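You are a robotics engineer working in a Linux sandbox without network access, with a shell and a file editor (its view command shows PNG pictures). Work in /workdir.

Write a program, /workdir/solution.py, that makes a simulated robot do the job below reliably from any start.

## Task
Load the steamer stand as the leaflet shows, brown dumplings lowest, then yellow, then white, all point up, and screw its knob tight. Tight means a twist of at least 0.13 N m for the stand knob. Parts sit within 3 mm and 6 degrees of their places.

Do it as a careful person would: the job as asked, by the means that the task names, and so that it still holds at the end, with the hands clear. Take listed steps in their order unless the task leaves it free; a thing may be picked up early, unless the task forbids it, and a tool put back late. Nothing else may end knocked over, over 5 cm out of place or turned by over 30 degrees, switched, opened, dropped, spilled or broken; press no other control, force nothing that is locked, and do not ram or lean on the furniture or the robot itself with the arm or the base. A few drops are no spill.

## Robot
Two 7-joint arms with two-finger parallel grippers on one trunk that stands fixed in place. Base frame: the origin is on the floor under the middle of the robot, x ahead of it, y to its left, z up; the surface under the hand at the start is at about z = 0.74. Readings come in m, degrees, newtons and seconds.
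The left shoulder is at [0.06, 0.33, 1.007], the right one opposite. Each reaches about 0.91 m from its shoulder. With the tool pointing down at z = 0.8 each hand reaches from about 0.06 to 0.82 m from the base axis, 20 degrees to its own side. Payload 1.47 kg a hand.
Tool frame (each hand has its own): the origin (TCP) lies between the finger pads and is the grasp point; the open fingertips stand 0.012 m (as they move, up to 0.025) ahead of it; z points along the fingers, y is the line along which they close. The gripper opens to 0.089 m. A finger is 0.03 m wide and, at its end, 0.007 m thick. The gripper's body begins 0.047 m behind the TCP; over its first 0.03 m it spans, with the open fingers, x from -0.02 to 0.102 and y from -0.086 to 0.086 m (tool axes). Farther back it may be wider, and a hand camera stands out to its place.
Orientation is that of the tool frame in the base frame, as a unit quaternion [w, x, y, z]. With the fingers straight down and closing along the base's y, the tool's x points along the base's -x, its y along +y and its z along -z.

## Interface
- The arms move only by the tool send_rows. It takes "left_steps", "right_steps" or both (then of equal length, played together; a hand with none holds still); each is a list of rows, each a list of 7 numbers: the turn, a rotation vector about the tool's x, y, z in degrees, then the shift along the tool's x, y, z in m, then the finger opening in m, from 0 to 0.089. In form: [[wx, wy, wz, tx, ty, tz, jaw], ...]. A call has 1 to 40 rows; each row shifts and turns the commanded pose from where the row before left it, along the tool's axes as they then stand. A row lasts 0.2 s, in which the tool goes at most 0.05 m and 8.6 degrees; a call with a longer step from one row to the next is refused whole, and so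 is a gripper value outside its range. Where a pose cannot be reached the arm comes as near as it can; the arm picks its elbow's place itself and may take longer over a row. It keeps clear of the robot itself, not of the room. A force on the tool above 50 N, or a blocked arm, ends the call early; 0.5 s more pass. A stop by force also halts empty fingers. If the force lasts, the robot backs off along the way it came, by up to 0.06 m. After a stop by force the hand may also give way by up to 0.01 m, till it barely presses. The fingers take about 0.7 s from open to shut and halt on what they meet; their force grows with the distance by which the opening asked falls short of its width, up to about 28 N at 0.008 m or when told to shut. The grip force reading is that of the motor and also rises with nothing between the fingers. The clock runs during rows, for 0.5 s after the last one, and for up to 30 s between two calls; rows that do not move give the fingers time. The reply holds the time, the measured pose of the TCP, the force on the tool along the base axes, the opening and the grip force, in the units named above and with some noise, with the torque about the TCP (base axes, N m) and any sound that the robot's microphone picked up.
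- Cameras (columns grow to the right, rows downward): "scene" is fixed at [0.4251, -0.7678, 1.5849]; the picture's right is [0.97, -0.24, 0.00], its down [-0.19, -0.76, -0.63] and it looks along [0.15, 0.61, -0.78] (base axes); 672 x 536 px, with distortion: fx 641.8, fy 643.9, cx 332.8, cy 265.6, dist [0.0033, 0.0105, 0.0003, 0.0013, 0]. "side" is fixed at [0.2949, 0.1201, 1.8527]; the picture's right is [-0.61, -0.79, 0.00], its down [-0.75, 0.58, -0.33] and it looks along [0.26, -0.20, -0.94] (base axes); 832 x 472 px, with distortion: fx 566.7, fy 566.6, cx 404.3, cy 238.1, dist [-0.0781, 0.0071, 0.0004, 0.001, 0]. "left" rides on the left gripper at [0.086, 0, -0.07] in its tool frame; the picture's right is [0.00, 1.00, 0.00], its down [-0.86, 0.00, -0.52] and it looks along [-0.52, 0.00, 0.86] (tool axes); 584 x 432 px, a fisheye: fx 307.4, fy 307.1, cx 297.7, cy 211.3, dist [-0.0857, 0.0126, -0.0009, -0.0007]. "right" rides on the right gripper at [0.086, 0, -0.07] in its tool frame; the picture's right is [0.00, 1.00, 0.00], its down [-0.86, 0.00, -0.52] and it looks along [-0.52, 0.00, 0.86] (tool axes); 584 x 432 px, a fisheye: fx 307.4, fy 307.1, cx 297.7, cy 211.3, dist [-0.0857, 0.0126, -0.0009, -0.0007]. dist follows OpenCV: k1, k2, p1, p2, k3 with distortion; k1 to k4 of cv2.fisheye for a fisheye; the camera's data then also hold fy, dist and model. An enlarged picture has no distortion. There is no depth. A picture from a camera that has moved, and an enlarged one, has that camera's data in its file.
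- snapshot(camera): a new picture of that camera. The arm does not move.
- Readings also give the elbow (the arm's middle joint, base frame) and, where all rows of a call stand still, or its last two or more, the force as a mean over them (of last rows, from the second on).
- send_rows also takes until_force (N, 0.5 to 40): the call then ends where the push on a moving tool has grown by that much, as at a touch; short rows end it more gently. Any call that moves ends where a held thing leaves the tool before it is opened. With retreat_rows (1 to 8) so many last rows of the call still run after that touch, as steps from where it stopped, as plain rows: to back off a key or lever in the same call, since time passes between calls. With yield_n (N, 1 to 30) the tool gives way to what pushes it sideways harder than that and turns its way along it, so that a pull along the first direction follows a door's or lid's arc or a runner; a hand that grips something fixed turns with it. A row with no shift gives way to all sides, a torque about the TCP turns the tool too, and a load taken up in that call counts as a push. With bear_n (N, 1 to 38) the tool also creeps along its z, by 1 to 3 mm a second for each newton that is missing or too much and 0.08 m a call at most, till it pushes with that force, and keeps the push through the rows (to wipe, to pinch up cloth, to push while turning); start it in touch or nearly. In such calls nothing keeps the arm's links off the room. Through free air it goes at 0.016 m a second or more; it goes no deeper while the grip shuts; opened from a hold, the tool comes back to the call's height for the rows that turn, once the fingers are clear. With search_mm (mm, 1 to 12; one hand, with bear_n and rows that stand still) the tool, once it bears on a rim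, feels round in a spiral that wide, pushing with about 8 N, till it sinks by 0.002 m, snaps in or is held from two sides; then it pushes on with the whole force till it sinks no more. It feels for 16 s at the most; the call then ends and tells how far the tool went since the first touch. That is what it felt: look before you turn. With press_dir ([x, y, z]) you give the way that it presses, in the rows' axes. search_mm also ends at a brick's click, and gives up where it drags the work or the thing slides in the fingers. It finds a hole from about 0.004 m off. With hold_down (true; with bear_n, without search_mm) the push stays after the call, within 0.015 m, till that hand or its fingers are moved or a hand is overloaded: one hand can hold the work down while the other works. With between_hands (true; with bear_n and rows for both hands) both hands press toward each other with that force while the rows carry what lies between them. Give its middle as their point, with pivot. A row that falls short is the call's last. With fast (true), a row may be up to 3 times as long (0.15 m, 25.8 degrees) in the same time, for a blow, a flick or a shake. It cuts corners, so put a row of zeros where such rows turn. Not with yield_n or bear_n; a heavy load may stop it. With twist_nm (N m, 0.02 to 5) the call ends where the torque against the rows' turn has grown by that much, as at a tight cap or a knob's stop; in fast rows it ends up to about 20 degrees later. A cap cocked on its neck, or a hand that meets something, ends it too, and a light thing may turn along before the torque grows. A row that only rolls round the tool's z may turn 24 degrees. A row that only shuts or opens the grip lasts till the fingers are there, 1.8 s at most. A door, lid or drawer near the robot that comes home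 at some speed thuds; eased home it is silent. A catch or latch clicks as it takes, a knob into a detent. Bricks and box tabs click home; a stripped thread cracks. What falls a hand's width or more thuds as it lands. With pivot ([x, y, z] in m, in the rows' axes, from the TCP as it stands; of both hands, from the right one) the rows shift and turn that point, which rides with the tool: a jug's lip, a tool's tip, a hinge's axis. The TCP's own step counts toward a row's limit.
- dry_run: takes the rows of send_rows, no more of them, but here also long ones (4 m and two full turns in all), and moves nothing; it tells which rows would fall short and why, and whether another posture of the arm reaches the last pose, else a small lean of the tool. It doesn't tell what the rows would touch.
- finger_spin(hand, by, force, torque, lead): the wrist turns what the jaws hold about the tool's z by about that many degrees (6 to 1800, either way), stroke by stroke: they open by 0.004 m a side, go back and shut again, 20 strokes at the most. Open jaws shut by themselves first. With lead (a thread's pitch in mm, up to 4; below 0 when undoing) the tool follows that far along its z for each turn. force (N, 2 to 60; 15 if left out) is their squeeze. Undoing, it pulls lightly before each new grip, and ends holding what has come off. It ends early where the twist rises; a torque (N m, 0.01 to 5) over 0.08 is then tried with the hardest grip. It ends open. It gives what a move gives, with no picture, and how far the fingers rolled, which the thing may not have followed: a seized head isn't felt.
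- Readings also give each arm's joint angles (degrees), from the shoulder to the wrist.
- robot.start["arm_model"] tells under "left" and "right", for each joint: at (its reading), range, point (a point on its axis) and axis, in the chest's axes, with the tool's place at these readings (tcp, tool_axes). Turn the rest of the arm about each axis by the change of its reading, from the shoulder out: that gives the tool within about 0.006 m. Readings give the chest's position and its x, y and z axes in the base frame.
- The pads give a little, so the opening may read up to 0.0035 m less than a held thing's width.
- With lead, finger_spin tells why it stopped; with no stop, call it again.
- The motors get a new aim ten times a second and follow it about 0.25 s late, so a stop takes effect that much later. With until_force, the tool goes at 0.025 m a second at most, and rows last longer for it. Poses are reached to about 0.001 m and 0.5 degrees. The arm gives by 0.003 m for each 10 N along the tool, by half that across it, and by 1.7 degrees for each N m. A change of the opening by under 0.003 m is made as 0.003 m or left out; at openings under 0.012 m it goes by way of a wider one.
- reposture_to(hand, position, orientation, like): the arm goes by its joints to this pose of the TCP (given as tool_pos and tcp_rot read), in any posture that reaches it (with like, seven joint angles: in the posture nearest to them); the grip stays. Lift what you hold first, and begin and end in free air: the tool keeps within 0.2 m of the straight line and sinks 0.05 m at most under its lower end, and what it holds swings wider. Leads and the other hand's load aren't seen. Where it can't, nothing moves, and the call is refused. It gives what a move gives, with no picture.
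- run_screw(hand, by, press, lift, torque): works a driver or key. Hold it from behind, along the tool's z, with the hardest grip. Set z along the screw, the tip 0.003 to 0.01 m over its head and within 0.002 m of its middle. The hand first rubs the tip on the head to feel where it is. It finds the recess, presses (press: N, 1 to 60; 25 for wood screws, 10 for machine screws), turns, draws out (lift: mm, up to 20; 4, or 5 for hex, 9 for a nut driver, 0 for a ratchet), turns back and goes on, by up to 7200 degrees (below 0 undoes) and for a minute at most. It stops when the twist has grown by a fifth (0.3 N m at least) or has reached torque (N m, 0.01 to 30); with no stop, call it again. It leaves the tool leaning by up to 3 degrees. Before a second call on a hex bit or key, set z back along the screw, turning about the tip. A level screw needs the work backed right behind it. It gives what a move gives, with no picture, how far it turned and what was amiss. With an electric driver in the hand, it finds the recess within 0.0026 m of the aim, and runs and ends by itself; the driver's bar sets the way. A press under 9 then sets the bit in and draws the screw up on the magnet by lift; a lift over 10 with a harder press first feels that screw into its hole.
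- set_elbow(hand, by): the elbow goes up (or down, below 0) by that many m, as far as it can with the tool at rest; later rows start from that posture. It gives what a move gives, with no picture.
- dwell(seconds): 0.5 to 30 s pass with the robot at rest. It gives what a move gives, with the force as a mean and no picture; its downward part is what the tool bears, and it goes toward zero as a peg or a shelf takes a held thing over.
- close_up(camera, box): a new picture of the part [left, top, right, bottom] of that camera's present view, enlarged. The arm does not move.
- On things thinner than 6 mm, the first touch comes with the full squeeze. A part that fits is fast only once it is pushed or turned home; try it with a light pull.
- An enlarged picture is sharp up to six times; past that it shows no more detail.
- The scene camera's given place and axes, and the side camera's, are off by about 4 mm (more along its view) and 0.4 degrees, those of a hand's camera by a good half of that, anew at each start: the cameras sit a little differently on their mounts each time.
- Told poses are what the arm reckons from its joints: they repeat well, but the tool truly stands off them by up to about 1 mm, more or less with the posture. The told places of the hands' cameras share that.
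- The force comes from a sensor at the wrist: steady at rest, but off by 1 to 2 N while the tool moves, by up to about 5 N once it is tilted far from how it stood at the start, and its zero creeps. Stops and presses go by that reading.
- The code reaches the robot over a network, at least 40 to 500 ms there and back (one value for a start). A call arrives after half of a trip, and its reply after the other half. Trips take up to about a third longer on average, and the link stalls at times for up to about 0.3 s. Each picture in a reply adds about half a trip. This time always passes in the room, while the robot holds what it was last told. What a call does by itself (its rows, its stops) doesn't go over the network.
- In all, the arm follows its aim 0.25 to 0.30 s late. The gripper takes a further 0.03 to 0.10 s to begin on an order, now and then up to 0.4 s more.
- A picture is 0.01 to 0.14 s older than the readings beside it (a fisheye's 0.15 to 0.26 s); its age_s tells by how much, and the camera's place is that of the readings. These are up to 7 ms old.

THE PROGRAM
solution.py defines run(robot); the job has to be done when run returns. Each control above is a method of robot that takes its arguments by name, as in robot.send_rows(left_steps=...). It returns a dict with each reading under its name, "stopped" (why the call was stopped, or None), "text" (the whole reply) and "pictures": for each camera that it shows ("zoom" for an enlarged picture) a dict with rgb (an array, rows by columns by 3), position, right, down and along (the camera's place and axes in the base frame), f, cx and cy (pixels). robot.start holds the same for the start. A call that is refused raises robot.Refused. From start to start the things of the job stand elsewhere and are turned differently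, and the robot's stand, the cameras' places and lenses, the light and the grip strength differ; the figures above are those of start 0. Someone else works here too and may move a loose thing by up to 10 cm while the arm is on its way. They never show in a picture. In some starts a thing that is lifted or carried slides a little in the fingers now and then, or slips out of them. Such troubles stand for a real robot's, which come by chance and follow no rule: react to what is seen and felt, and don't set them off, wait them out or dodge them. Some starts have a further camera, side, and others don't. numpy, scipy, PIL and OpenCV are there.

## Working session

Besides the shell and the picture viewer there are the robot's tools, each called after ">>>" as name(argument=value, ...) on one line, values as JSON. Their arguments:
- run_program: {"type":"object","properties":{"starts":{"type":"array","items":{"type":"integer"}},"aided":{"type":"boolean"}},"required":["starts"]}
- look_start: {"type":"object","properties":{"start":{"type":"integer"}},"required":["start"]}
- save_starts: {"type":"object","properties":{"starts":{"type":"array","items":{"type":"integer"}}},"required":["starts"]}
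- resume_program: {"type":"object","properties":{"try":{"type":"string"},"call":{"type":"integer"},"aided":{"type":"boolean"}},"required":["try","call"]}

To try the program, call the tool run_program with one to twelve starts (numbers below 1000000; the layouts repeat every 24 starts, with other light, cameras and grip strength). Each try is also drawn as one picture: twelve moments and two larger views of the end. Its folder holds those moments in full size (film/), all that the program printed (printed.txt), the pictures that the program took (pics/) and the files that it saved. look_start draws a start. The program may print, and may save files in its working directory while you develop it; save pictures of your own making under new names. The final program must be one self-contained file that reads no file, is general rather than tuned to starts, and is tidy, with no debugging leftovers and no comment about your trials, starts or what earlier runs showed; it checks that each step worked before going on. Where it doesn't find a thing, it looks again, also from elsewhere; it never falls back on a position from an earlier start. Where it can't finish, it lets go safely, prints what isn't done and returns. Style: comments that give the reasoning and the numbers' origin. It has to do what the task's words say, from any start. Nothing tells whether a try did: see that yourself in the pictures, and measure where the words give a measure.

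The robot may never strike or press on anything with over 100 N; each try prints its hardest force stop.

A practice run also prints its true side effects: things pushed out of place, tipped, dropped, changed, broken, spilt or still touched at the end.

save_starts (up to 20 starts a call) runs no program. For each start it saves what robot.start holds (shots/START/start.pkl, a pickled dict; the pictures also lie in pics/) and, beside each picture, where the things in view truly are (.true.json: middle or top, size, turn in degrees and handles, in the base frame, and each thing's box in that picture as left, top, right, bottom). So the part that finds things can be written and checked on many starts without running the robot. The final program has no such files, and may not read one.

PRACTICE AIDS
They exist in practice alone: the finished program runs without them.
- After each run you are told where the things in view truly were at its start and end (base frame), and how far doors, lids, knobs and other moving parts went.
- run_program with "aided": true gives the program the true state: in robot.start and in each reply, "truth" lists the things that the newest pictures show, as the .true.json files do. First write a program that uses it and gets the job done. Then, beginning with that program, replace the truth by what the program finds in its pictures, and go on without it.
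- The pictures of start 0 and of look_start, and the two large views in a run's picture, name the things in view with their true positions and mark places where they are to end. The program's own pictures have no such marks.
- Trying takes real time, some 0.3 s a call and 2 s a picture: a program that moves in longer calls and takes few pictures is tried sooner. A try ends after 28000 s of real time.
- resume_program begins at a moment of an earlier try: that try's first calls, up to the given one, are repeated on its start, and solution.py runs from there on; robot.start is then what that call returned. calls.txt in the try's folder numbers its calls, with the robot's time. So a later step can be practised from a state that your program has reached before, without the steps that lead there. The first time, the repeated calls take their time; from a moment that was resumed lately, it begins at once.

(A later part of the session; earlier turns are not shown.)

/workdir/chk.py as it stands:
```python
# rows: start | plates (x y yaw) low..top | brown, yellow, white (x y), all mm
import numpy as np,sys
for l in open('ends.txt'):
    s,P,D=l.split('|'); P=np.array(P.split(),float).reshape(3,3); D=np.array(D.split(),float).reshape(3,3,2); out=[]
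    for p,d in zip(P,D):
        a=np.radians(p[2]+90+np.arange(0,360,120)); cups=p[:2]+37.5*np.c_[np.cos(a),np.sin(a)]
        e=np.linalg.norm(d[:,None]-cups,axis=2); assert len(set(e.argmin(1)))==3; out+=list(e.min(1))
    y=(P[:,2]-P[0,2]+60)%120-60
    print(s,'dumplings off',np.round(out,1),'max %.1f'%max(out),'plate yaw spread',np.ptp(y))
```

```bash
cd /workdir
cat >> ends.txt <<'EOF'
21|695 13 -121 695 13 -122 695 13 -122|696 51 728 -6 662 -4 697 49 663 -5 728 -8 662 -4 727 -7 696 51
22|616 64 -121 616 65 -122 616 64 -124|583 45 649 44 617 101 617 101 583 46 647 44 647 43 583 47 619 100
23|626 117 -113 626 117 -114 626 117 -115|662 102 622 155 596 94 660 102 622 154 595 96 596 96 659 102 624 155
101|595 105 -118 595 105 -119 595 105 -121|628 89 594 143 564 86 594 142 627 87 563 85 628 85 563 87 596 142
108|620 76 -116 620 75 -117 620 75 122|617 113 590 55 654 60 618 113 588 55 653 58 588 56 652 57 620 113
EOF
python3 chk.py | tail -5; python3 - <<'EOF'
import numpy as np
for r in (.661,.672,.68,.71):
    print(r,[round(float(np.hypot(r-.076,z+.247-1.007)),3) for z in (.915,.965,1.02)],'limit .642')
EOF
ls runs/051_start21/pics | wc -l; ls runs/051_start21/pics | sed -n '1,60p' | tr '\n' ' '; grep -n "reposture\|snapshot" runs/051_start21/calls.txt | head -40 | tr '\n' ';'
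```

```text
21 dumplings off [0.6 0.9 1.2 1.6 1.2 1.6 0.6 0.2 0.6] max 1.6 plate yaw spread 1.0
22 dumplings off [0.8 1.1 0.6 1.5 1.4 1.4 0.1 0.9 1.5] max 1.5 plate yaw spread 3.0
23 dumplings off [1.5 1.  0.4 0.4 0.3 1.2 0.9 1.3 1.4] max 1.5 plate yaw spread 2.0
101 dumplings off [1.6 0.6 1.2 0.6 0.8 0.7 1.1 0.8 0.6] max 1.6 plate yaw spread 3.0
108 dumplings off [0.6 1.1 0.5 0.6 0.7 0.4 0.9 1.2 1.4] max 1.4 plate yaw spread 2.0
0.661 [0.605, 0.62, 0.64] limit .642
0.672 [0.616, 0.63, 0.65] limit .642
0.68 [0.624, 0.638, 0.658] limit .642
0.71 [0.653, 0.666, 0.685] limit .642
494
000_left.json 000_left.png 000_right.json 000_right.png 000_scene.json 000_scene.png 000_side.json 000_side.png 010_zoom.json 010_zoom.png 014_zoom.json 014_zoom.png 017_zoom.json 017_zoom.png 021_zoom.json 021_zoom.png 027_zoom.json 027_zoom.png 030_zoom.json 030_zoom.png 034_zoom.json 034_zoom.png 037_zoom.json 037_zoom.png 041_zoom.json 041_zoom.png 044_zoom.json 044_zoom.png 049_zoom.json 049_zoom.png 063_zoom.json 063_zoom.png 064_zoom.json 064_zoom.png 076_zoom.json 076_zoom.png 087_zoom.json 087_zoom.png 098_zoom.json 098_zoom.png 099_zoom.json 099_zoom.png 1003_zoom.json 1003_zoom.png 1006_zoom.json 1006_zoom.png 1009_zoom.json 1009_zoom.png 1012_zoom.json 1012_zoom.png 1015_zoom.json 1015_zoom.png 1018_zoom.json 1018_zoom.png 1022_zoom.json 1022_zoom.png 1023_zoom.json 1023_zoom.png 1031_zoom.json 1031_zoom.png 3:3 5.7 s reposture_to;4:4 9.7 s reposture_to;5:5 10.6 s reposture_to;18:18 26.3 s reposture_to;19:19 27.2 s reposture_to;38:38 67.3 s reposture_to;67:67 116.9 s reposture_to;68:68 120.0 s reposture_to;90:90 153.9 s reposture_to;91:91 154.8 s reposture_to;104:104 171.6 s reposture_to;105:105 172.5 s reposture_to;205:205 341.1 s reposture_to;206:206 344.8 s reposture_to;235:235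 390.7 s reposture_to;236:236 393.8 s reposture_to;266:266 442.8 s reposture_to;322:322 524.5 s reposture_to;348:348 564.2 s reposture_to;378:378 608.9 s reposture_to;379:379 612.7 s reposture_to;401:401 648.5 s reposture_to;402:402 649.4 s reposture_to;415:415 665.1 s reposture_to;416:416 666.0 s reposture_to;441:441 720.1 s reposture_to;505:505 823.6 s reposture_to;506:506 824.5 s reposture_to;519:519 840.5 s reposture_to;520:520 841.4 s reposture_to;588:588 956.1 s reposture_to;595:595 968.0 s reposture_to;596:596 972.2 s reposture_to;609:609 988.1 s reposture_to;610:610 989.1 s reposture_to;629:629 1031.0 s reposture_to;636:636 1042.0 s reposture_to;637:637 1045.4 s reposture_to;650:650 1061.1 s reposture_to;651:651 1062.8 s reposture_to;
```

View /workdir/runs/051_start21/film.png

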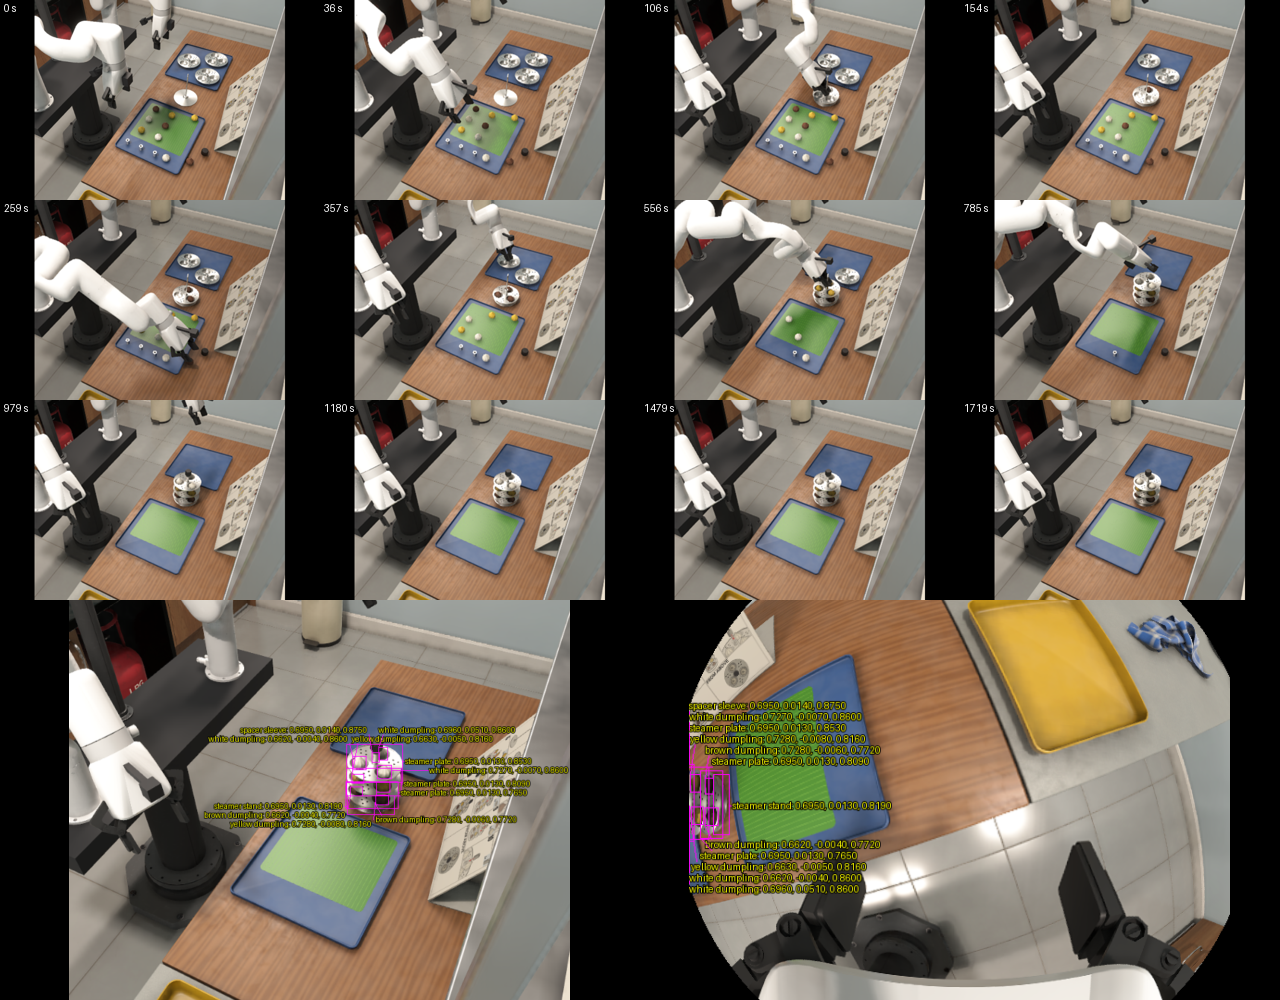

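```bash
cd /workdir && ls && wc -l src/*.py solution.py
```

```text
all.py
build.sh
chk.py
dev.py
ed.py
ends.txt
exp
harness.pk
harness.py
kin.py
lib0.py
m.py
m1.png
m2.png
mkscenes.py
mont.py
o.png
o2.png
o3.png
o4.png
old
pics
rect.py
rod.pk
runs
scenes.pk
sets.pkl
shots
solution.py
src
start0
t1.py
t10.py
t11.py
t12.py
t2.py
t20.py
t21.pkl
t21.py
t22.py
t23.py
t24.py
t25.py
t26.py
t27.py
t28.py
t29.py
t3.py
t30.py
t31.py
t32.py
t33.py
t34.py
t35.py
t36.py
t4.py
t40.py
t41.py
t42.py
t43.py
t44.py
t45.py
t46.py
t47.py
t48.py
t5.py
t6.py
t7.py
t8.py
t9.py
   161 src/a_head.py
   148 src/b_view.py
   275 src/c_find.py
   265 src/d_arm.py
   181 src/d_scene.py
   600 src/e_job.py
  1600 solution.py
  3230 total
```

```bash
cd /workdir && cat src/e_job.py
```

```text
class Job:
    def __init__(self, robot):
        self.robot = robot
        self.arms = self.left, self.right = Arm(robot, "left"), Arm(robot, "right")
        self.busy = None    # the arm that is not parked
        self.scene = Scene()
        self.failures = 0   # of the present step
        self.dice = np.random.default_rng(0)

    # Getting about

    def routes(self, arm, goal):
        """The ways to a pose that clear everything and seem within reach, the lowest first:
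        up, across and down, if need be by way of a point nearer the robot."""
        obstacles = self.scene.obstacles()
        start, gap = arm.pose, max(arm.gap, arm.jaw)
        if clearance(arm.balls(goal, arm.jaw, arm.load), obstacles) < -0.002:
            return
        strain = max(0.9, arm.strain(start), arm.strain(goal)) + 0.01
        for z, back in product(np.arange(min(start[0][2], goal[0][2]), 1.12, 0.02), (0, 0.05, 0.1, 0.15)):
            first, last = ((at_height(tcp, max(z, tcp[2])), axes) for tcp, axes in (start, goal))
            middle = moved(between(first, last, np.inf, np.inf, 2)[0], (-back, 0, 0))
            poses = [first] + between(first, middle, 0.015, 5) + between(middle, last, 0.015, 5)
            if (all(arm.strain(pose) < strain for pose in poses) and
                    all(clearance(arm.balls(pose, gap, arm.load), obstacles) > 0.01 for pose in poses)):
                yield [first, middle, last, goal] if back else [first, last, goal]

    def try_routes(self, arm, goal, *onward, twist=0.95):
        """Takes the first route that the joints can follow, also on from the goal; tells whether there was one."""
        for route in islice(self.routes(arm, goal), 8):
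            if arm.chain.follow(arm.joints, [arm.pose, *route, *onward])[0] < twist and arm.reaches(*route):
                arm.go(*route)
                return True
        return False

    def aloft(self, arm, pose):
        """A pose near the given one that is in easy reach, clear of the leaflet and so high over
        the rod that a move by the joints, which may sink by 5 cm, passes over everything."""
        way = pose[0] - arm.shoulder
        return at_height(arm.shoulder + min(apart(way, 0 * way), 0.66) * heading(bearing(way)), 1.02), pose[1]

    def rise(self, arm):
        """Goes aloft; another lean of the hand may spare the arm a twist on the way."""
        tcp, axes = self.aloft(arm, arm.pose)
        goals = [(tcp, axes)] + [(tcp, tool_axes(arm.azimuth, lean)) for lean in (25, 65, 5)]
        if arm.tcp[2] < 1 and not any(self.try_routes(arm, goal, twist=twist)
                                      for twist, goal in product((CALM, 0.95), goals)):
            arm.go(moved(arm.pose, 0.04 * UP), (tcp, axes), step=0.01)

    def travel(self, arm, goal, *onward):
        """Goes to a pose on straight ways; if these or the ways onward would twist the arm,
        first by the joints to above it."""
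        self.use(arm)
        if not self.try_routes(arm, goal, *onward, twist=CALM + 0.07 * bool(arm.load)):
            self.rise(arm)
            arm.reposture(self.aloft(arm, goal), goal, *onward)
            if not self.try_routes(arm, goal, *onward):
                raise Mishap(f"the {arm.side} hand finds no free way")

    def park(self, arm):
        side = np.sign(arm.shoulder[1])
        self.rise(arm)
        arm.reposture((np.array([0.48, 0.48 * side, 1.02]), tool_axes(20 * side, 35)))

    def use(self, arm):
        """Only one arm is over the table's middle at a time."""
        if self.busy not in (None, arm):
            self.park(self.busy)
        self.busy = arm

    def to_rod(self, arm, swing, load=None):
        """The azimuth from which to come to the rod, the wrist staying bent to the side of swing.
        A plate has to be turned to the stand's cups."""
        azimuth = bearing(self.scene.stand - arm.shoulder) + np.copysign(SWING, swing)
        return azimuth + wrap(self.scene.cup - load.cup - azimuth, 120) if load and load.kind == "plate" else azimuth

    def best_way(self, ways, floor, room, without=None, load=None):
        """Of (arm, poses, gap, cost, answer), the cost and the answer of the way that is the
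        least strained and the nearest to having that much room from all that is over floor."""
        obstacles = self.scene.obstacles(without)
        obstacles = obstacles[obstacles[:, 3] > floor + 0.0005]
        best = (np.inf, None)
        for arm, poses, gap, cost, answer in ways:
            strain = max(map(arm.strain, poses))
            cost += ((abs(arm.swing(poses[0])) - SWING) / 50) ** 2 + 2 * strain ** 2
            cost += max(self.failures - 1, 0) * 0.5 * self.dice.random()    # not the same way that failed twice
            if strain < 1 and cost < best[0]:
                free = min(clearance(arm.balls(pose, gap, load), obstacles) for pose in poses)
                cost += 6 * max(0, 1 - free / room) ** 2
                if free > -0.001 and cost < best[0]:
                    best = (cost, answer)
        return best

    # Looking

    def survey(self):
        """Looks down on the whole table with both hands; after a mishap, from somewhat elsewhere."""
        views = []
        if self.busy is None:    # at the start both are over the table
            self.park(self.left)
            self.busy = self.right
        for arm, rows in ((self.left, (0.45, 0.66)), (self.right, (0.44, 0.55, 0.66))):
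            self.use(arm)
            self.park(arm)
            side, arm.jaw = np.sign(arm.shoulder[1]), OPEN
            for x, y in [(x, 0.36) for x in rows] + [(x, 0.12) for x in rows[::-1]]:
                aside = self.dice.uniform((-0.03, -0.04, 0), (0.01, 0.04, 0)) * bool(self.failures)
                self.travel(arm, ((x, y * side, 1.01) + aside, tool_axes(0, 30)))
                if not arm.fitted:
                    arm.calibrate(self.robot.snapshot(camera=arm.side)["pictures"][arm.side])
                views.append(arm.look(np.array([x + 0.12, y * side, TRAY]), 0.18))
        if not self.scene.read(views):
            raise Mishap("the stand is not in sight")
        self.log("fitted", self.left.fitted, self.right.fitted, self.scene.bounds, len(self.scene.trays), self.scene.leaflet[[0, 42], :2] if len(self.scene.leaflet) else None)
        self.log("survey", self.scene.stand, [(part.kind[0], part.foot[:2], part.score) for part in self.scene.parts])

    def see_stack(self, arm):
        """Finds the top plate from close by."""
        middle = at_height(self.scene.stand, self.scene.face)
        if not self.scene.find_stack([Patch(arm.look(middle - 0.02 * heading(arm.azimuth), 0.1), middle, 0.09)]):
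            raise Mishap("the top plate is not where it was")
        self.log("stack", self.scene.stand, self.scene.cup)

    def see_load(self, arm):
        """Measures how the held part sits in the fingers, since it may have slid."""
        arm.load.foot[1] -= arm.load.middle[1]    # the pads have centred it
        view = arm.look(arm.held().middle, arm.load.radius + 0.015)
        held = arm.held()
        seen = find_near(view, held, 0.012, across=arm.axes[:, 1])
        self.log("load", arm.gap, arm.squeeze, held, seen)
        if seen is None or not arm.holds():
            raise Mishap(f"the {NAMES[held.kind]} is not seen in the fingers")
        if held.shape is DUMPLING and tilt_of(seen.axis) < 4:    # no more than the error of its measure
            seen.axis = held.axis
        arm.load = in_hand(seen, arm.pose)

    def look_down_on_stack(self, arm):
        arm.jaw, azimuth = 0.08, self.to_rod(arm, arm.swing(arm.pose))
        self.travel(arm, corner_pose(at_height(self.scene.stand, ROD_TOP + 0.04), azimuth, 0.03))
        self.see_stack(arm)

    def look_round(self, arm, part):
        """Views of a part from its left, from above and from its right."""
        azimuth, views = bearing(part.foot - arm.shoulder), []
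        self.use(arm)
        arm.jaw = 0.08
        for back, aside in ((0.13, 0.17), (0.03, 0), (0.13, -0.17)):
            place = at_height(part.foot + aside * heading(azimuth + 90) - back * heading(azimuth), 0.95)
            if any(self.try_routes(arm, (place - more * heading(azimuth), tool_axes(azimuth, 35)))
                   for more in (0, 0.1)):
                views.append(arm.look(part.middle, 0.06))
        lowest = at_height(part.middle, part.rings()[..., 2].min())
        return [view for view in views if not self.scene.hidden(view, lowest)]

    def off_cup(self, arm, colour, cup, doubt=1):
        """The way from a cup's middle to the dumpling in it; None unless one stands there point up.
        Its lean is good to 3 degrees from straight above, and to doubt times that from aside."""
        place = self.scene.cups()[cup]
        seen = find_near(arm.look(place + 0.01 * UP, 0.04), Part(colour, place), 0.012)
        self.log("placed", seen, seen and seen.foot - place)
        if seen and tilt_of(seen.axis) < 3 + 3 * doubt and apart(seen.foot, place) < PLAY:
            return at_height(seen.foot - place, 0)
        return None

    # Picking up and putting down

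    def plan_grip(self, part, seat, arrivals):
        """The cost of picking a part up, and the best (arm, azimuth, lean, pose at its seat).
        For a dumpling, arrivals holds the azimuth from which each arm would come to the cup."""
        ways = []
        for arm, lean, swing in product(arrivals or self.arms, (45, 55), sorted(range(-85, 86, 10), key=abs)):
            azimuth = bearing(part.foot - arm.shoulder) + swing
            arrival = arrivals[arm] if arrivals else self.to_rod(arm, swing, replace(part, cup=part.cup - azimuth))
            pose, last = grip_pose(part, azimuth, lean), grip_pose(Part(part.kind, seat), arrival, lean)
            cost = 1.5 * (lean != 45) + 6 * ((arm is self.left) != (part.kind == "plate")) + 2 * arm.strain(last) ** 2
            cost += ((arm.swing(last) - swing) / 90) ** 2 + (arm.swing(last) * swing < 400)
            cost += 2 * (part.kind == "plate" and abs(wrap(part.cup - azimuth, 120)) > 42)    # its holes are to show
            ways.append((arm, [pose, moved(pose, HOVER)], part.shape.width + 0.016, cost, (arm, azimuth, lean, last)))
        return self.best_way(ways, part.foot[2] + part.shape.grip, 0.008, part)

    def settle(self, part):
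        """Puts a part on the surface under it, unless it plainly lies askew or higher."""
        floor = self.scene.floor(part.foot)
        if tilt_of(part.axis) < 5 and part.foot[2] - floor[2] < 0.005:
            part.foot, part.axis = floor, UP

    def fetch(self, kind, seat, arrivals=None):
        """Gives an arm that holds a part of that kind, in a posture that suits the way to its seat."""
        scene = self.scene
        parts = [part for part in scene.parts if part.kind == kind]
        for part in parts:
            self.settle(part)
        # The easiest one is taken, but a doubtful one last, and one that lies on another first.
        plans = [(*self.plan_grip(part, seat, arrivals), part) for part in parts]
        _, way, part = min(plans, key=lambda plan: plan[0] + 10 * max(0, 0.45 - scene.trust(plan[2]))
                           - 300 * max(0, plan[2].foot[2] - TRAY), default=(0, None, None))
        if way is None:
            raise Mishap(f"no {NAMES[kind]} is in sight and in reach")
        arm, azimuth, lean, last = way
        self.log("fetch", part, _, arm.side, azimuth, lean)
        arm.jaw = part.shape.width + 0.025
        short = 0.055 * (kind == "plate") * heading(azimuth)    # or the fingers would hide its holes
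        pose = grip_pose(part, azimuth, lean)
        high = last[0][2] + 0.04 if part.shape is DUMPLING else last[0][2] - seat[2] + ROD_TOP + 0.016
        across = [(at_height(tcp, high), axes) for tcp, axes in (pose, last)]
        self.travel(arm, moved(pose, HOVER - short), moved(pose, HOVER), pose, *across, last)
        seen = find_near(arm.look(part.middle, part.radius + 0.035), part, 0.015)
        self.log("examine", seen)
        if kind != "plate" and not (seen and seen.score > part.shape.sure and tilt_of(seen.axis) < 3):
            seen = self.set_right(arm, part)
        if seen is None:
            scene.missed.append(part.foot)
            raise Mishap(f"the {NAMES[kind]} is not where it was seen")
        part.foot, part.cup, part.axis = seen.foot, seen.cup, seen.axis if kind == "plate" else UP
        self.settle(part)
        self.pick(arm, part, grip_pose(part, azimuth, lean))
        return arm

    def pick(self, arm, part, pose):
        """Takes hold of a part from just above it and lifts it."""
        opening = arm.jaw = part.shape.width + 0.014
        self.travel(arm, moved(pose, HOVER))
        arm.move(pose, step=0.005, until_force=4)
        self.log("lowered", arm.tcp - pose[0], arm.force)
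        if np.linalg.norm(arm.tcp - pose[0]) < 0.003:
            arm.grip(part.shape.jaw)
            self.log("closed", arm.gap, arm.squeeze)
            arm.rest()    # fingers that have overshot on a soft dumpling come back, and may then hold nothing
        self.log("gripped", arm.tcp - pose[0], arm.gap, arm.squeeze)
        if abs(arm.gap - part.shape.width) > 0.004 or arm.squeeze < 0.5:
            arm.grip(opening)
            arm.move(moved(pose, HOVER), step=0.015)
            raise Mishap(f"the fingers did not get hold of the {NAMES[part.kind]}")
        arm.load, arm.source = in_hand(part, arm.pose), arm.pose
        self.scene.take_away(part)
        arm.go(moved(pose, HOVER), step=0.015)

    def let_go(self, arm, opening):
        arm.grip(arm.load.shape.width + opening)
        arm.load = None

    def put_down(self, arm, pose):
        """Sets the held part down among the loose ones."""
        kind = arm.load.kind
        if pose is not arm.source or apart(arm.tcp, pose[0]) > 0.005:
            self.travel(arm, moved(pose, HOVER))
        arm.move(pose, step=0.005, until_force=4)
        self.let_go(arm, 0.014)
        self.scene.loose[kind] += 1
        arm.go(moved(pose, HOVER), step=0.015)

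    def empty_hands(self):
        """Puts back what is held; what has been lost counts as loose again, too. A dumpling
        may still hang between fingers that no longer feel it, so it is always brought back."""
        for arm in self.arms:
            if arm.load and (arm.holds() or arm.load.shape is DUMPLING):
                self.put_down(arm, arm.source)
            elif arm.load:
                self.scene.loose[arm.load.kind] += 1
                arm.load = None

    def plan_turn(self, part, floor):
        """How to take a part across its axis so that leaning the hand stands it up:
        (arm, pose, the lean at which to set it down). Between the leans of -35 and 65 degrees
        neither the camera nor the gripper's body comes lower than the fingertips. Beside a
        tray's rim, the fingers may stay over it, if the part's middle does so too."""
        ways, leans = [], range(-35, 66, 5)
        point = part.foot + 0.01 * part.axis
< truncated lines 271-312 >
...n(arm, lean) or pose)
        raise Mishap(f"a fallen {NAMES[part.kind]} had to be set right")

    def clear_up(self):
        """Deals with the parts that have fallen onto the plate, or are known to lie."""
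        scene, arm = self.scene, self.right
        for part in scene.parts:
            if part.kind != "plate" and (scene.on_plate(part) or tilt_of(part.axis) > 45):
                cup = int(apart(scene.cups(), part.middle).argmin()) if scene.plates else None
                if scene.on_plate(part) and part.kind == COLOURS[scene.plates - 1] and cup not in scene.filled:
                    self.look_down_on_stack(arm)
                    if self.off_cup(arm, part.kind, cup, doubt=3) is not None:
                        scene.seen.remove(part)
                        scene.set_filled(cup, True)
                        continue
                if self.set_right(arm, part) is None:
                    scene.missed.append(part.foot)
                    scene.seen.remove(part)

    # Loading the stand

    def feel_in(self, arm):
        """Eases the held part 7 mm down, over the rod's tip or past the end of its thread; tells whether it
        went. The chamfers catch 2.5 mm of error, if the hand yields to them. A blocked step adds some 1.5 N."""
        goal = arm.tcp[2] - 0.007
        for _ in range(12):
            push = arm.force - arm.idle
            self.log("feel", arm.held().foot[2] - ROD_TOP, push)
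            if push[2] > 9 or arm.tcp[2] < goal:
                break
            arm.move(moved(arm.pose, MM * (0.4 * (push[2] > 1.5) * at_height(push, 0) - 1.5 * UP)))
        return arm.tcp[2] < goal

    def thread(self, arm, seat):
        """Lowers the held part over the rod till its underside rests at the height seat."""
        scene = self.scene
        azimuth = self.to_rod(arm, arm.swing(arm.pose), arm.load)
        short = (arm.load.radius + 0.018) * heading(azimuth)    # so that the rod shows beyond it
        for _ in range(2):
            above = holding(arm.load, at_height(scene.stand, ROD_TOP + 0.016), azimuth)
            self.travel(arm, moved(above, -short), above, moved(above, (seat - ROD_TOP - 0.016) * UP))
            self.see_load(arm)
            if arm.load.kind == "plate":
                azimuth += wrap(scene.cup - arm.load.cup - azimuth, 120)
            top = at_height(scene.stand, ROD_TOP)
            top, score = find_rod(arm.look(top, 0.02), top, 0.008)
            self.log("rod", top - scene.stand, score)
            if score < 0.22:
                raise Mishap("the rod is not where it was")
            scene.stand = at_height(top, TABLE)
            above = holding(arm.load, top + 0.016 * UP, azimuth)
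            arm.go(above, step=0.02)
            arm.move(moved(above, -0.014 * UP), step=0.004, until_force=8)    # takes out what the long step missed
            self.log("over", arm.tcp - above[0], turn_between(above[1], arm.axes))
            if not arm.holds():
                break
            arm.idle, early = arm.force, np.inf
            while early > 0 and self.feel_in(arm):
                # A snug bore binds at 3 N now and then, so only 8 N count as a touch.
                arm.move(moved(arm.pose, (seat - 0.009 - arm.held().foot[2]) * UP), step=0.005, until_force=8)
                early = arm.held().foot[2] - seat    # by as much as it has slid down in the fingers
                self.log("seat", early, arm.force, arm.gap)
                if -0.005 < early < 0.011 or not arm.holds():    # if it slips out now, the rod leads it home
                    return
            arm.move((at_height(arm.tcp, above[0][2] + 0.01), arm.axes), step=0.01)
        raise Mishap(f"the {NAMES[arm.load.kind]} did not go down the rod")

    def withdraw(self, arm):
        arm.press(0)
        self.log("eased", arm.force - arm.idle, _errs(arm))
        self.let_go(arm, 0.01)
        arm.move(moved(arm.pose, 0.01 * UP - 0.03 * arm.axes[:, 2]), step=0.015)

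    def add_plate(self):
        scene = self.scene
        if not scene.plates:    # one cup toward the right shoulder puts all three in that hand's reach
            scene.cup = bearing(self.right.shoulder - scene.stand)
        seat = BOSS + STOREY * scene.plates
        arm = self.fetch("plate", at_height(scene.stand, seat))
        # Up first: held by its short hub alone, it is not to pass low over the other plates.
        self.travel(arm, moved(arm.pose, (ROD_TOP + 0.016 - arm.held().foot[2]) * UP))
        self.thread(arm, seat)
        # It may have turned in the fingers on its way down; the cups are to be one above another.
        seen = find_near(arm.look(arm.held().middle, 0.08), arm.held(), 0.012)
        self.log("turned", seen and wrap(scene.cup - seen.cup, 120), seen)
        if seen and 1 < abs(error := wrap(scene.cup - seen.cup, 120)) < 20:
            rod, spin = arm.held().foot, turn(error * UP)
            arm.move((rod + spin @ (arm.tcp - rod) + 0.5 * MM * UP, spin @ arm.axes))
        scene.plates, scene.filled = scene.plates + 1, set()
        self.withdraw(arm)

    def cup_poses(self, arm, cup, azimuth):
        """For a dumpling as the arm holds it or will: as deep in a cup as the fingers can go,
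        above that, and the way back to where the plate can be seen."""
        pose = holding(arm.load or WELL_HELD, self.scene.cups()[cup] + MM * UP, azimuth)
        pose = over(pose, self.scene.face, DUMPLING.width)
        return [pose] + [moved(pose, 0.035 * UP - back * heading(azimuth)) for back in np.linspace(0, 0.05, 6)]

    def plan_cup(self, arm, cup):
        """The azimuth from which a dumpling best gets past the rod and the other dumplings;
        None if there is none."""
        ways = []
        for swing in sorted(range(-90, 91, 5), key=abs):
            azimuth = bearing(self.scene.cups()[cup] - arm.shoulder) + swing
            cost = 0.5 * bool(arm.load and swing * arm.swing(arm.pose) < 0)
            ways.append((arm, self.cup_poses(arm, cup, azimuth), 0.036, cost, azimuth))
        return self.best_way(ways, self.scene.face, 0.0045, load=arm.load or WELL_HELD)[1]

    def centre(self, arm, colour, cup, azimuth):
        """From just above a cup, checks that its dumpling stands point up. It has 3 mm of play there,
        all that the task allows, so it is slid to within 1.3 mm of the middle, as near as can be seen."""
        pose, above, *_, before = self.cup_poses(arm, cup, azimuth)
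        error = self.off_cup(arm, colour, cup)
        for _ in range(2):
            if error is None or np.linalg.norm(error) < 0.0013:
                break
            arm.move(moved(above, error - 0.02 * UP), step=0.01)
            arm.move(moved(pose, error), step=0.004, until_force=3)
            arm.grip(DUMPLING.jaw)
            self.log("nudge", _rel(arm, colour), arm.gap, arm.squeeze, arm.tcp - pose[0] - error)
            arm.move((at_height(pose[0], arm.tcp[2]), arm.axes), until_force=3)
            self.log("slid", _rel(arm, colour), arm.gap, arm.squeeze, arm.tcp - pose[0])
            arm.grip(0.037)
            arm.move(above, step=0.01)
            error = self.off_cup(arm, colour, cup)
        if error is None:
            raise Mishap(f"a {NAMES[colour]} does not sit right")
        self.scene.set_filled(cup, True)
        arm.go(before, step=0.02)

    def add_dumpling(self, colour):
        scene = self.scene
        cup = max({0, 1, 2} - scene.filled, key=lambda k: apart(scene.cups()[k], self.right.shoulder))
        arrivals = {arm: azimuth for arm in self.arms if (azimuth := self.plan_cup(arm, cup)) is not None}
        if not arrivals:
            raise Mishap("a cup is out of reach")
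        arm = self.fetch(colour, scene.cups()[cup], arrivals)
        azimuth = self.plan_cup(arm, cup) or arrivals[arm]
        self.log("cup", wrap(azimuth - bearing(scene.stand - arm.shoulder)), wrap(bearing(scene.stand - scene.cups()[cup]) - azimuth))
        pose, above, *_, before = self.cup_poses(arm, cup, azimuth)
        self.travel(arm, before, above, pose)
        self.see_load(arm)
        self.see_stack(arm)
        pose, above, *_, before = self.cup_poses(arm, cup, azimuth)
        arm.go(before, above, step=0.02)
        arm.move(pose, step=0.004, until_force=3)
        self.log("down", arm.tcp - pose[0], arm.gap, arm.squeeze)
        if np.linalg.norm(arm.tcp - pose[0]) > 0.008:
            raise Mishap("something is in the way to the cup")
        arm.grip(0.033)    # just over its width, so that the pads guide its last 9 mm of fall
        self.log("fell", _rel(arm, colour), arm.gap, arm.squeeze)
        self.let_go(arm, 0.007)
        scene.loose[colour] += 1    # till it is seen to sit right
        arm.move(above, step=0.01)
        self.centre(arm, colour, cup, azimuth)

    def fill_plate(self, colour):
        scene, arm = self.scene, self.right
        while len(scene.filled) < 3:
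            self.add_dumpling(colour)
            self.failures = 0
        self.look_down_on_stack(arm)    # the last chance to mend what the next plate covers
        errors = [self.off_cup(arm, colour, cup, doubt=3) for cup in range(3)]
        for cup, error in enumerate(errors):
            scene.set_filled(cup, error is not None)
        if len(scene.filled) < 3:
            raise Mishap(f"a {NAMES[colour]} has been disturbed")
        for cup, error in enumerate(errors):
            if np.linalg.norm(error) > 0.0026:
                self.centre_anew(arm, colour, cup)

    def centre_anew(self, arm, colour, cup):
        """Comes back to a dumpling that has got to its cup's wall."""
        self.scene.set_filled(cup, False)    # so that it is no obstacle
        if (azimuth := self.plan_cup(arm, cup)) is not None:
            pose, above, *_, before = self.cup_poses(arm, cup, azimuth)
            arm.jaw = 0.037
            self.travel(arm, before, above, pose)
            self.see_stack(arm)
            arm.go(self.cup_poses(arm, cup, azimuth)[1], step=0.02)
            self.centre(arm, colour, cup, azimuth)
        self.scene.set_filled(cup, True)

    def add_sleeve(self):
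        seat = self.scene.face + 0.010
        arm = self.fetch("sleeve", at_height(self.scene.stand, seat))
        self.thread(arm, seat)
        self.withdraw(arm)

    def add_knob(self):
        if not self.scene.knob_on:
            arm = self.fetch("knob", at_height(self.scene.stand, KNOB_REST))
            self.thread(arm, KNOB_REST)
            self.withdraw(arm)
            self.scene.knob_on = True
        self.tighten(min(self.arms, key=lambda arm: apart(arm.shoulder, self.scene.stand)))

    # Screwing the knob down

    def tighten(self, arm):
        scene = self.scene
        self.look_down_on_stack(arm)
        knob = Part("knob", at_height(scene.stand, KNOB_REST))
        knob = find_near(arm.look(knob.middle, 0.04), knob, 0.008)
        self.log("knob", knob, scene.stand)
        if knob is None:
            scene.knob_on, scene.loose["knob"] = False, 1
            raise Mishap("the knob is not on the rod")
        arm.jaw, tcp = 0.044, knob.foot + 0.024 * UP    # the fingertips end just over its underside
        straight = bearing(tcp - arm.shoulder)
        self.travel(arm, (tcp + 0.05 * UP, tool_axes(straight, 0)),
                    *[(tcp, tool_axes(straight + roll, 0)) for roll in (0, 140, 0, -140)])
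        arm.go((tcp, arm.axes), step=0.01, until_force=8)
        # 0.13 N m are asked for; the thread's friction and the reading's noise take up to 0.05 more.
        seated, enough = False, 0.22
        for stroke in range(14):    # the thread has 6.5 turns of 1 mm, and a stroke makes two thirds of one
            arm.roll(-140 - arm.rolled, 23)
            arm.go((tcp, arm.axes))
            arm.idle, idle_twist, start = arm.force, arm.torque[2], arm.rolled
            arm.grip(0)
            if not arm.gap > 0.026:
                arm.grip(0.044)
                raise Mishap("the fingers did not get hold of the knob")
            if not seated:
                arm.press(min(5 + stroke, HOLD))    # 5 N start the thread
                seated = not arm.roll(140 - start, 20, 0.0008, twist_nm=0.08)
            twist = self.last_twist(arm, idle_twist, enough) if seated else 0
            tcp = tcp - (arm.rolled - start) / 360 * MM * UP
            self.log("stroke", seated, twist, arm.rolled - start, arm.gap, arm.force - arm.idle, _yaw(arm), arm.tcp - tcp)
            arm.press(0)
            arm.grip(0.044)
            self.log("errs", _errs(arm))
            if twist >= enough:
                arm.go(moved(arm.pose, 0.06 * UP))
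                return arm.roll(-arm.rolled, 23)
            if seated := twist > 0.07:    # either the wrist's range has ended, or the grip bears no more
                enough = max(enough - 0.02, 0.18)
        raise Mishap("the knob does not come tight")

    def last_twist(self, arm, idle_twist, enough):
        """Turns the seated knob on, and gives the most that it resisted with. Each step adds 0.02 N m.
        Steps read at rest are used, since a stop by torque backs off and leaves a third less."""
        arm.press(HOLD)
        twists = [0, 0]
        while np.mean(twists[-2:]) < enough and arm.rolled < 165 and len(twists) < 20:
            arm.inch(degrees=4)
            twists.append(arm.torque[2] - idle_twist)
        self.log("twists", str([round(float(t), 2) for t in twists[2:]])[1:-1].replace('0.', '.'), arm.force - arm.idle)
        return np.convolve(twists, (0.5, 0.5)).max()

    # The whole

    def attempt(self, step, *arguments):
        """Does a step; after a mishap, begins it again with empty hands and a new look at everything."""
        self.failures = 0
        while self.failures < 12:
            try:
                if self.failures or self.scene.stand is None:
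                    self.empty_hands()
                    self.survey()
                    self.clear_up()
                return step(*arguments)
            except (Mishap, self.robot.Refused) as why:
                print(f"Looking again: {why}.")
                self.log("MISHAP", why)
                self.failures += 1
        raise Stuck

    def run(self):
        steps = [step for colour in COLOURS for step in (
            (f"the plate for the {colour} dumplings", self.add_plate),
            (f"the {colour} dumplings", self.fill_plate, colour),
            (f"the sleeve over the {colour} dumplings", self.add_sleeve))] + [("the knob", self.add_knob)]
        try:
            while steps:
                self.attempt(*steps[0][1:])
                del steps[0]
            print("The stand is loaded and its knob is tight.")
        except Stuck:
            print("Not done:", ", ".join(step[0] for step in steps) + ".")
        try:
            self.empty_hands()
            self.use(None)
        except (Mishap, self.robot.Refused) as why:
            print(f"The hands are not parked: {why}.")


def run(robot):
    Job(robot).run()
```

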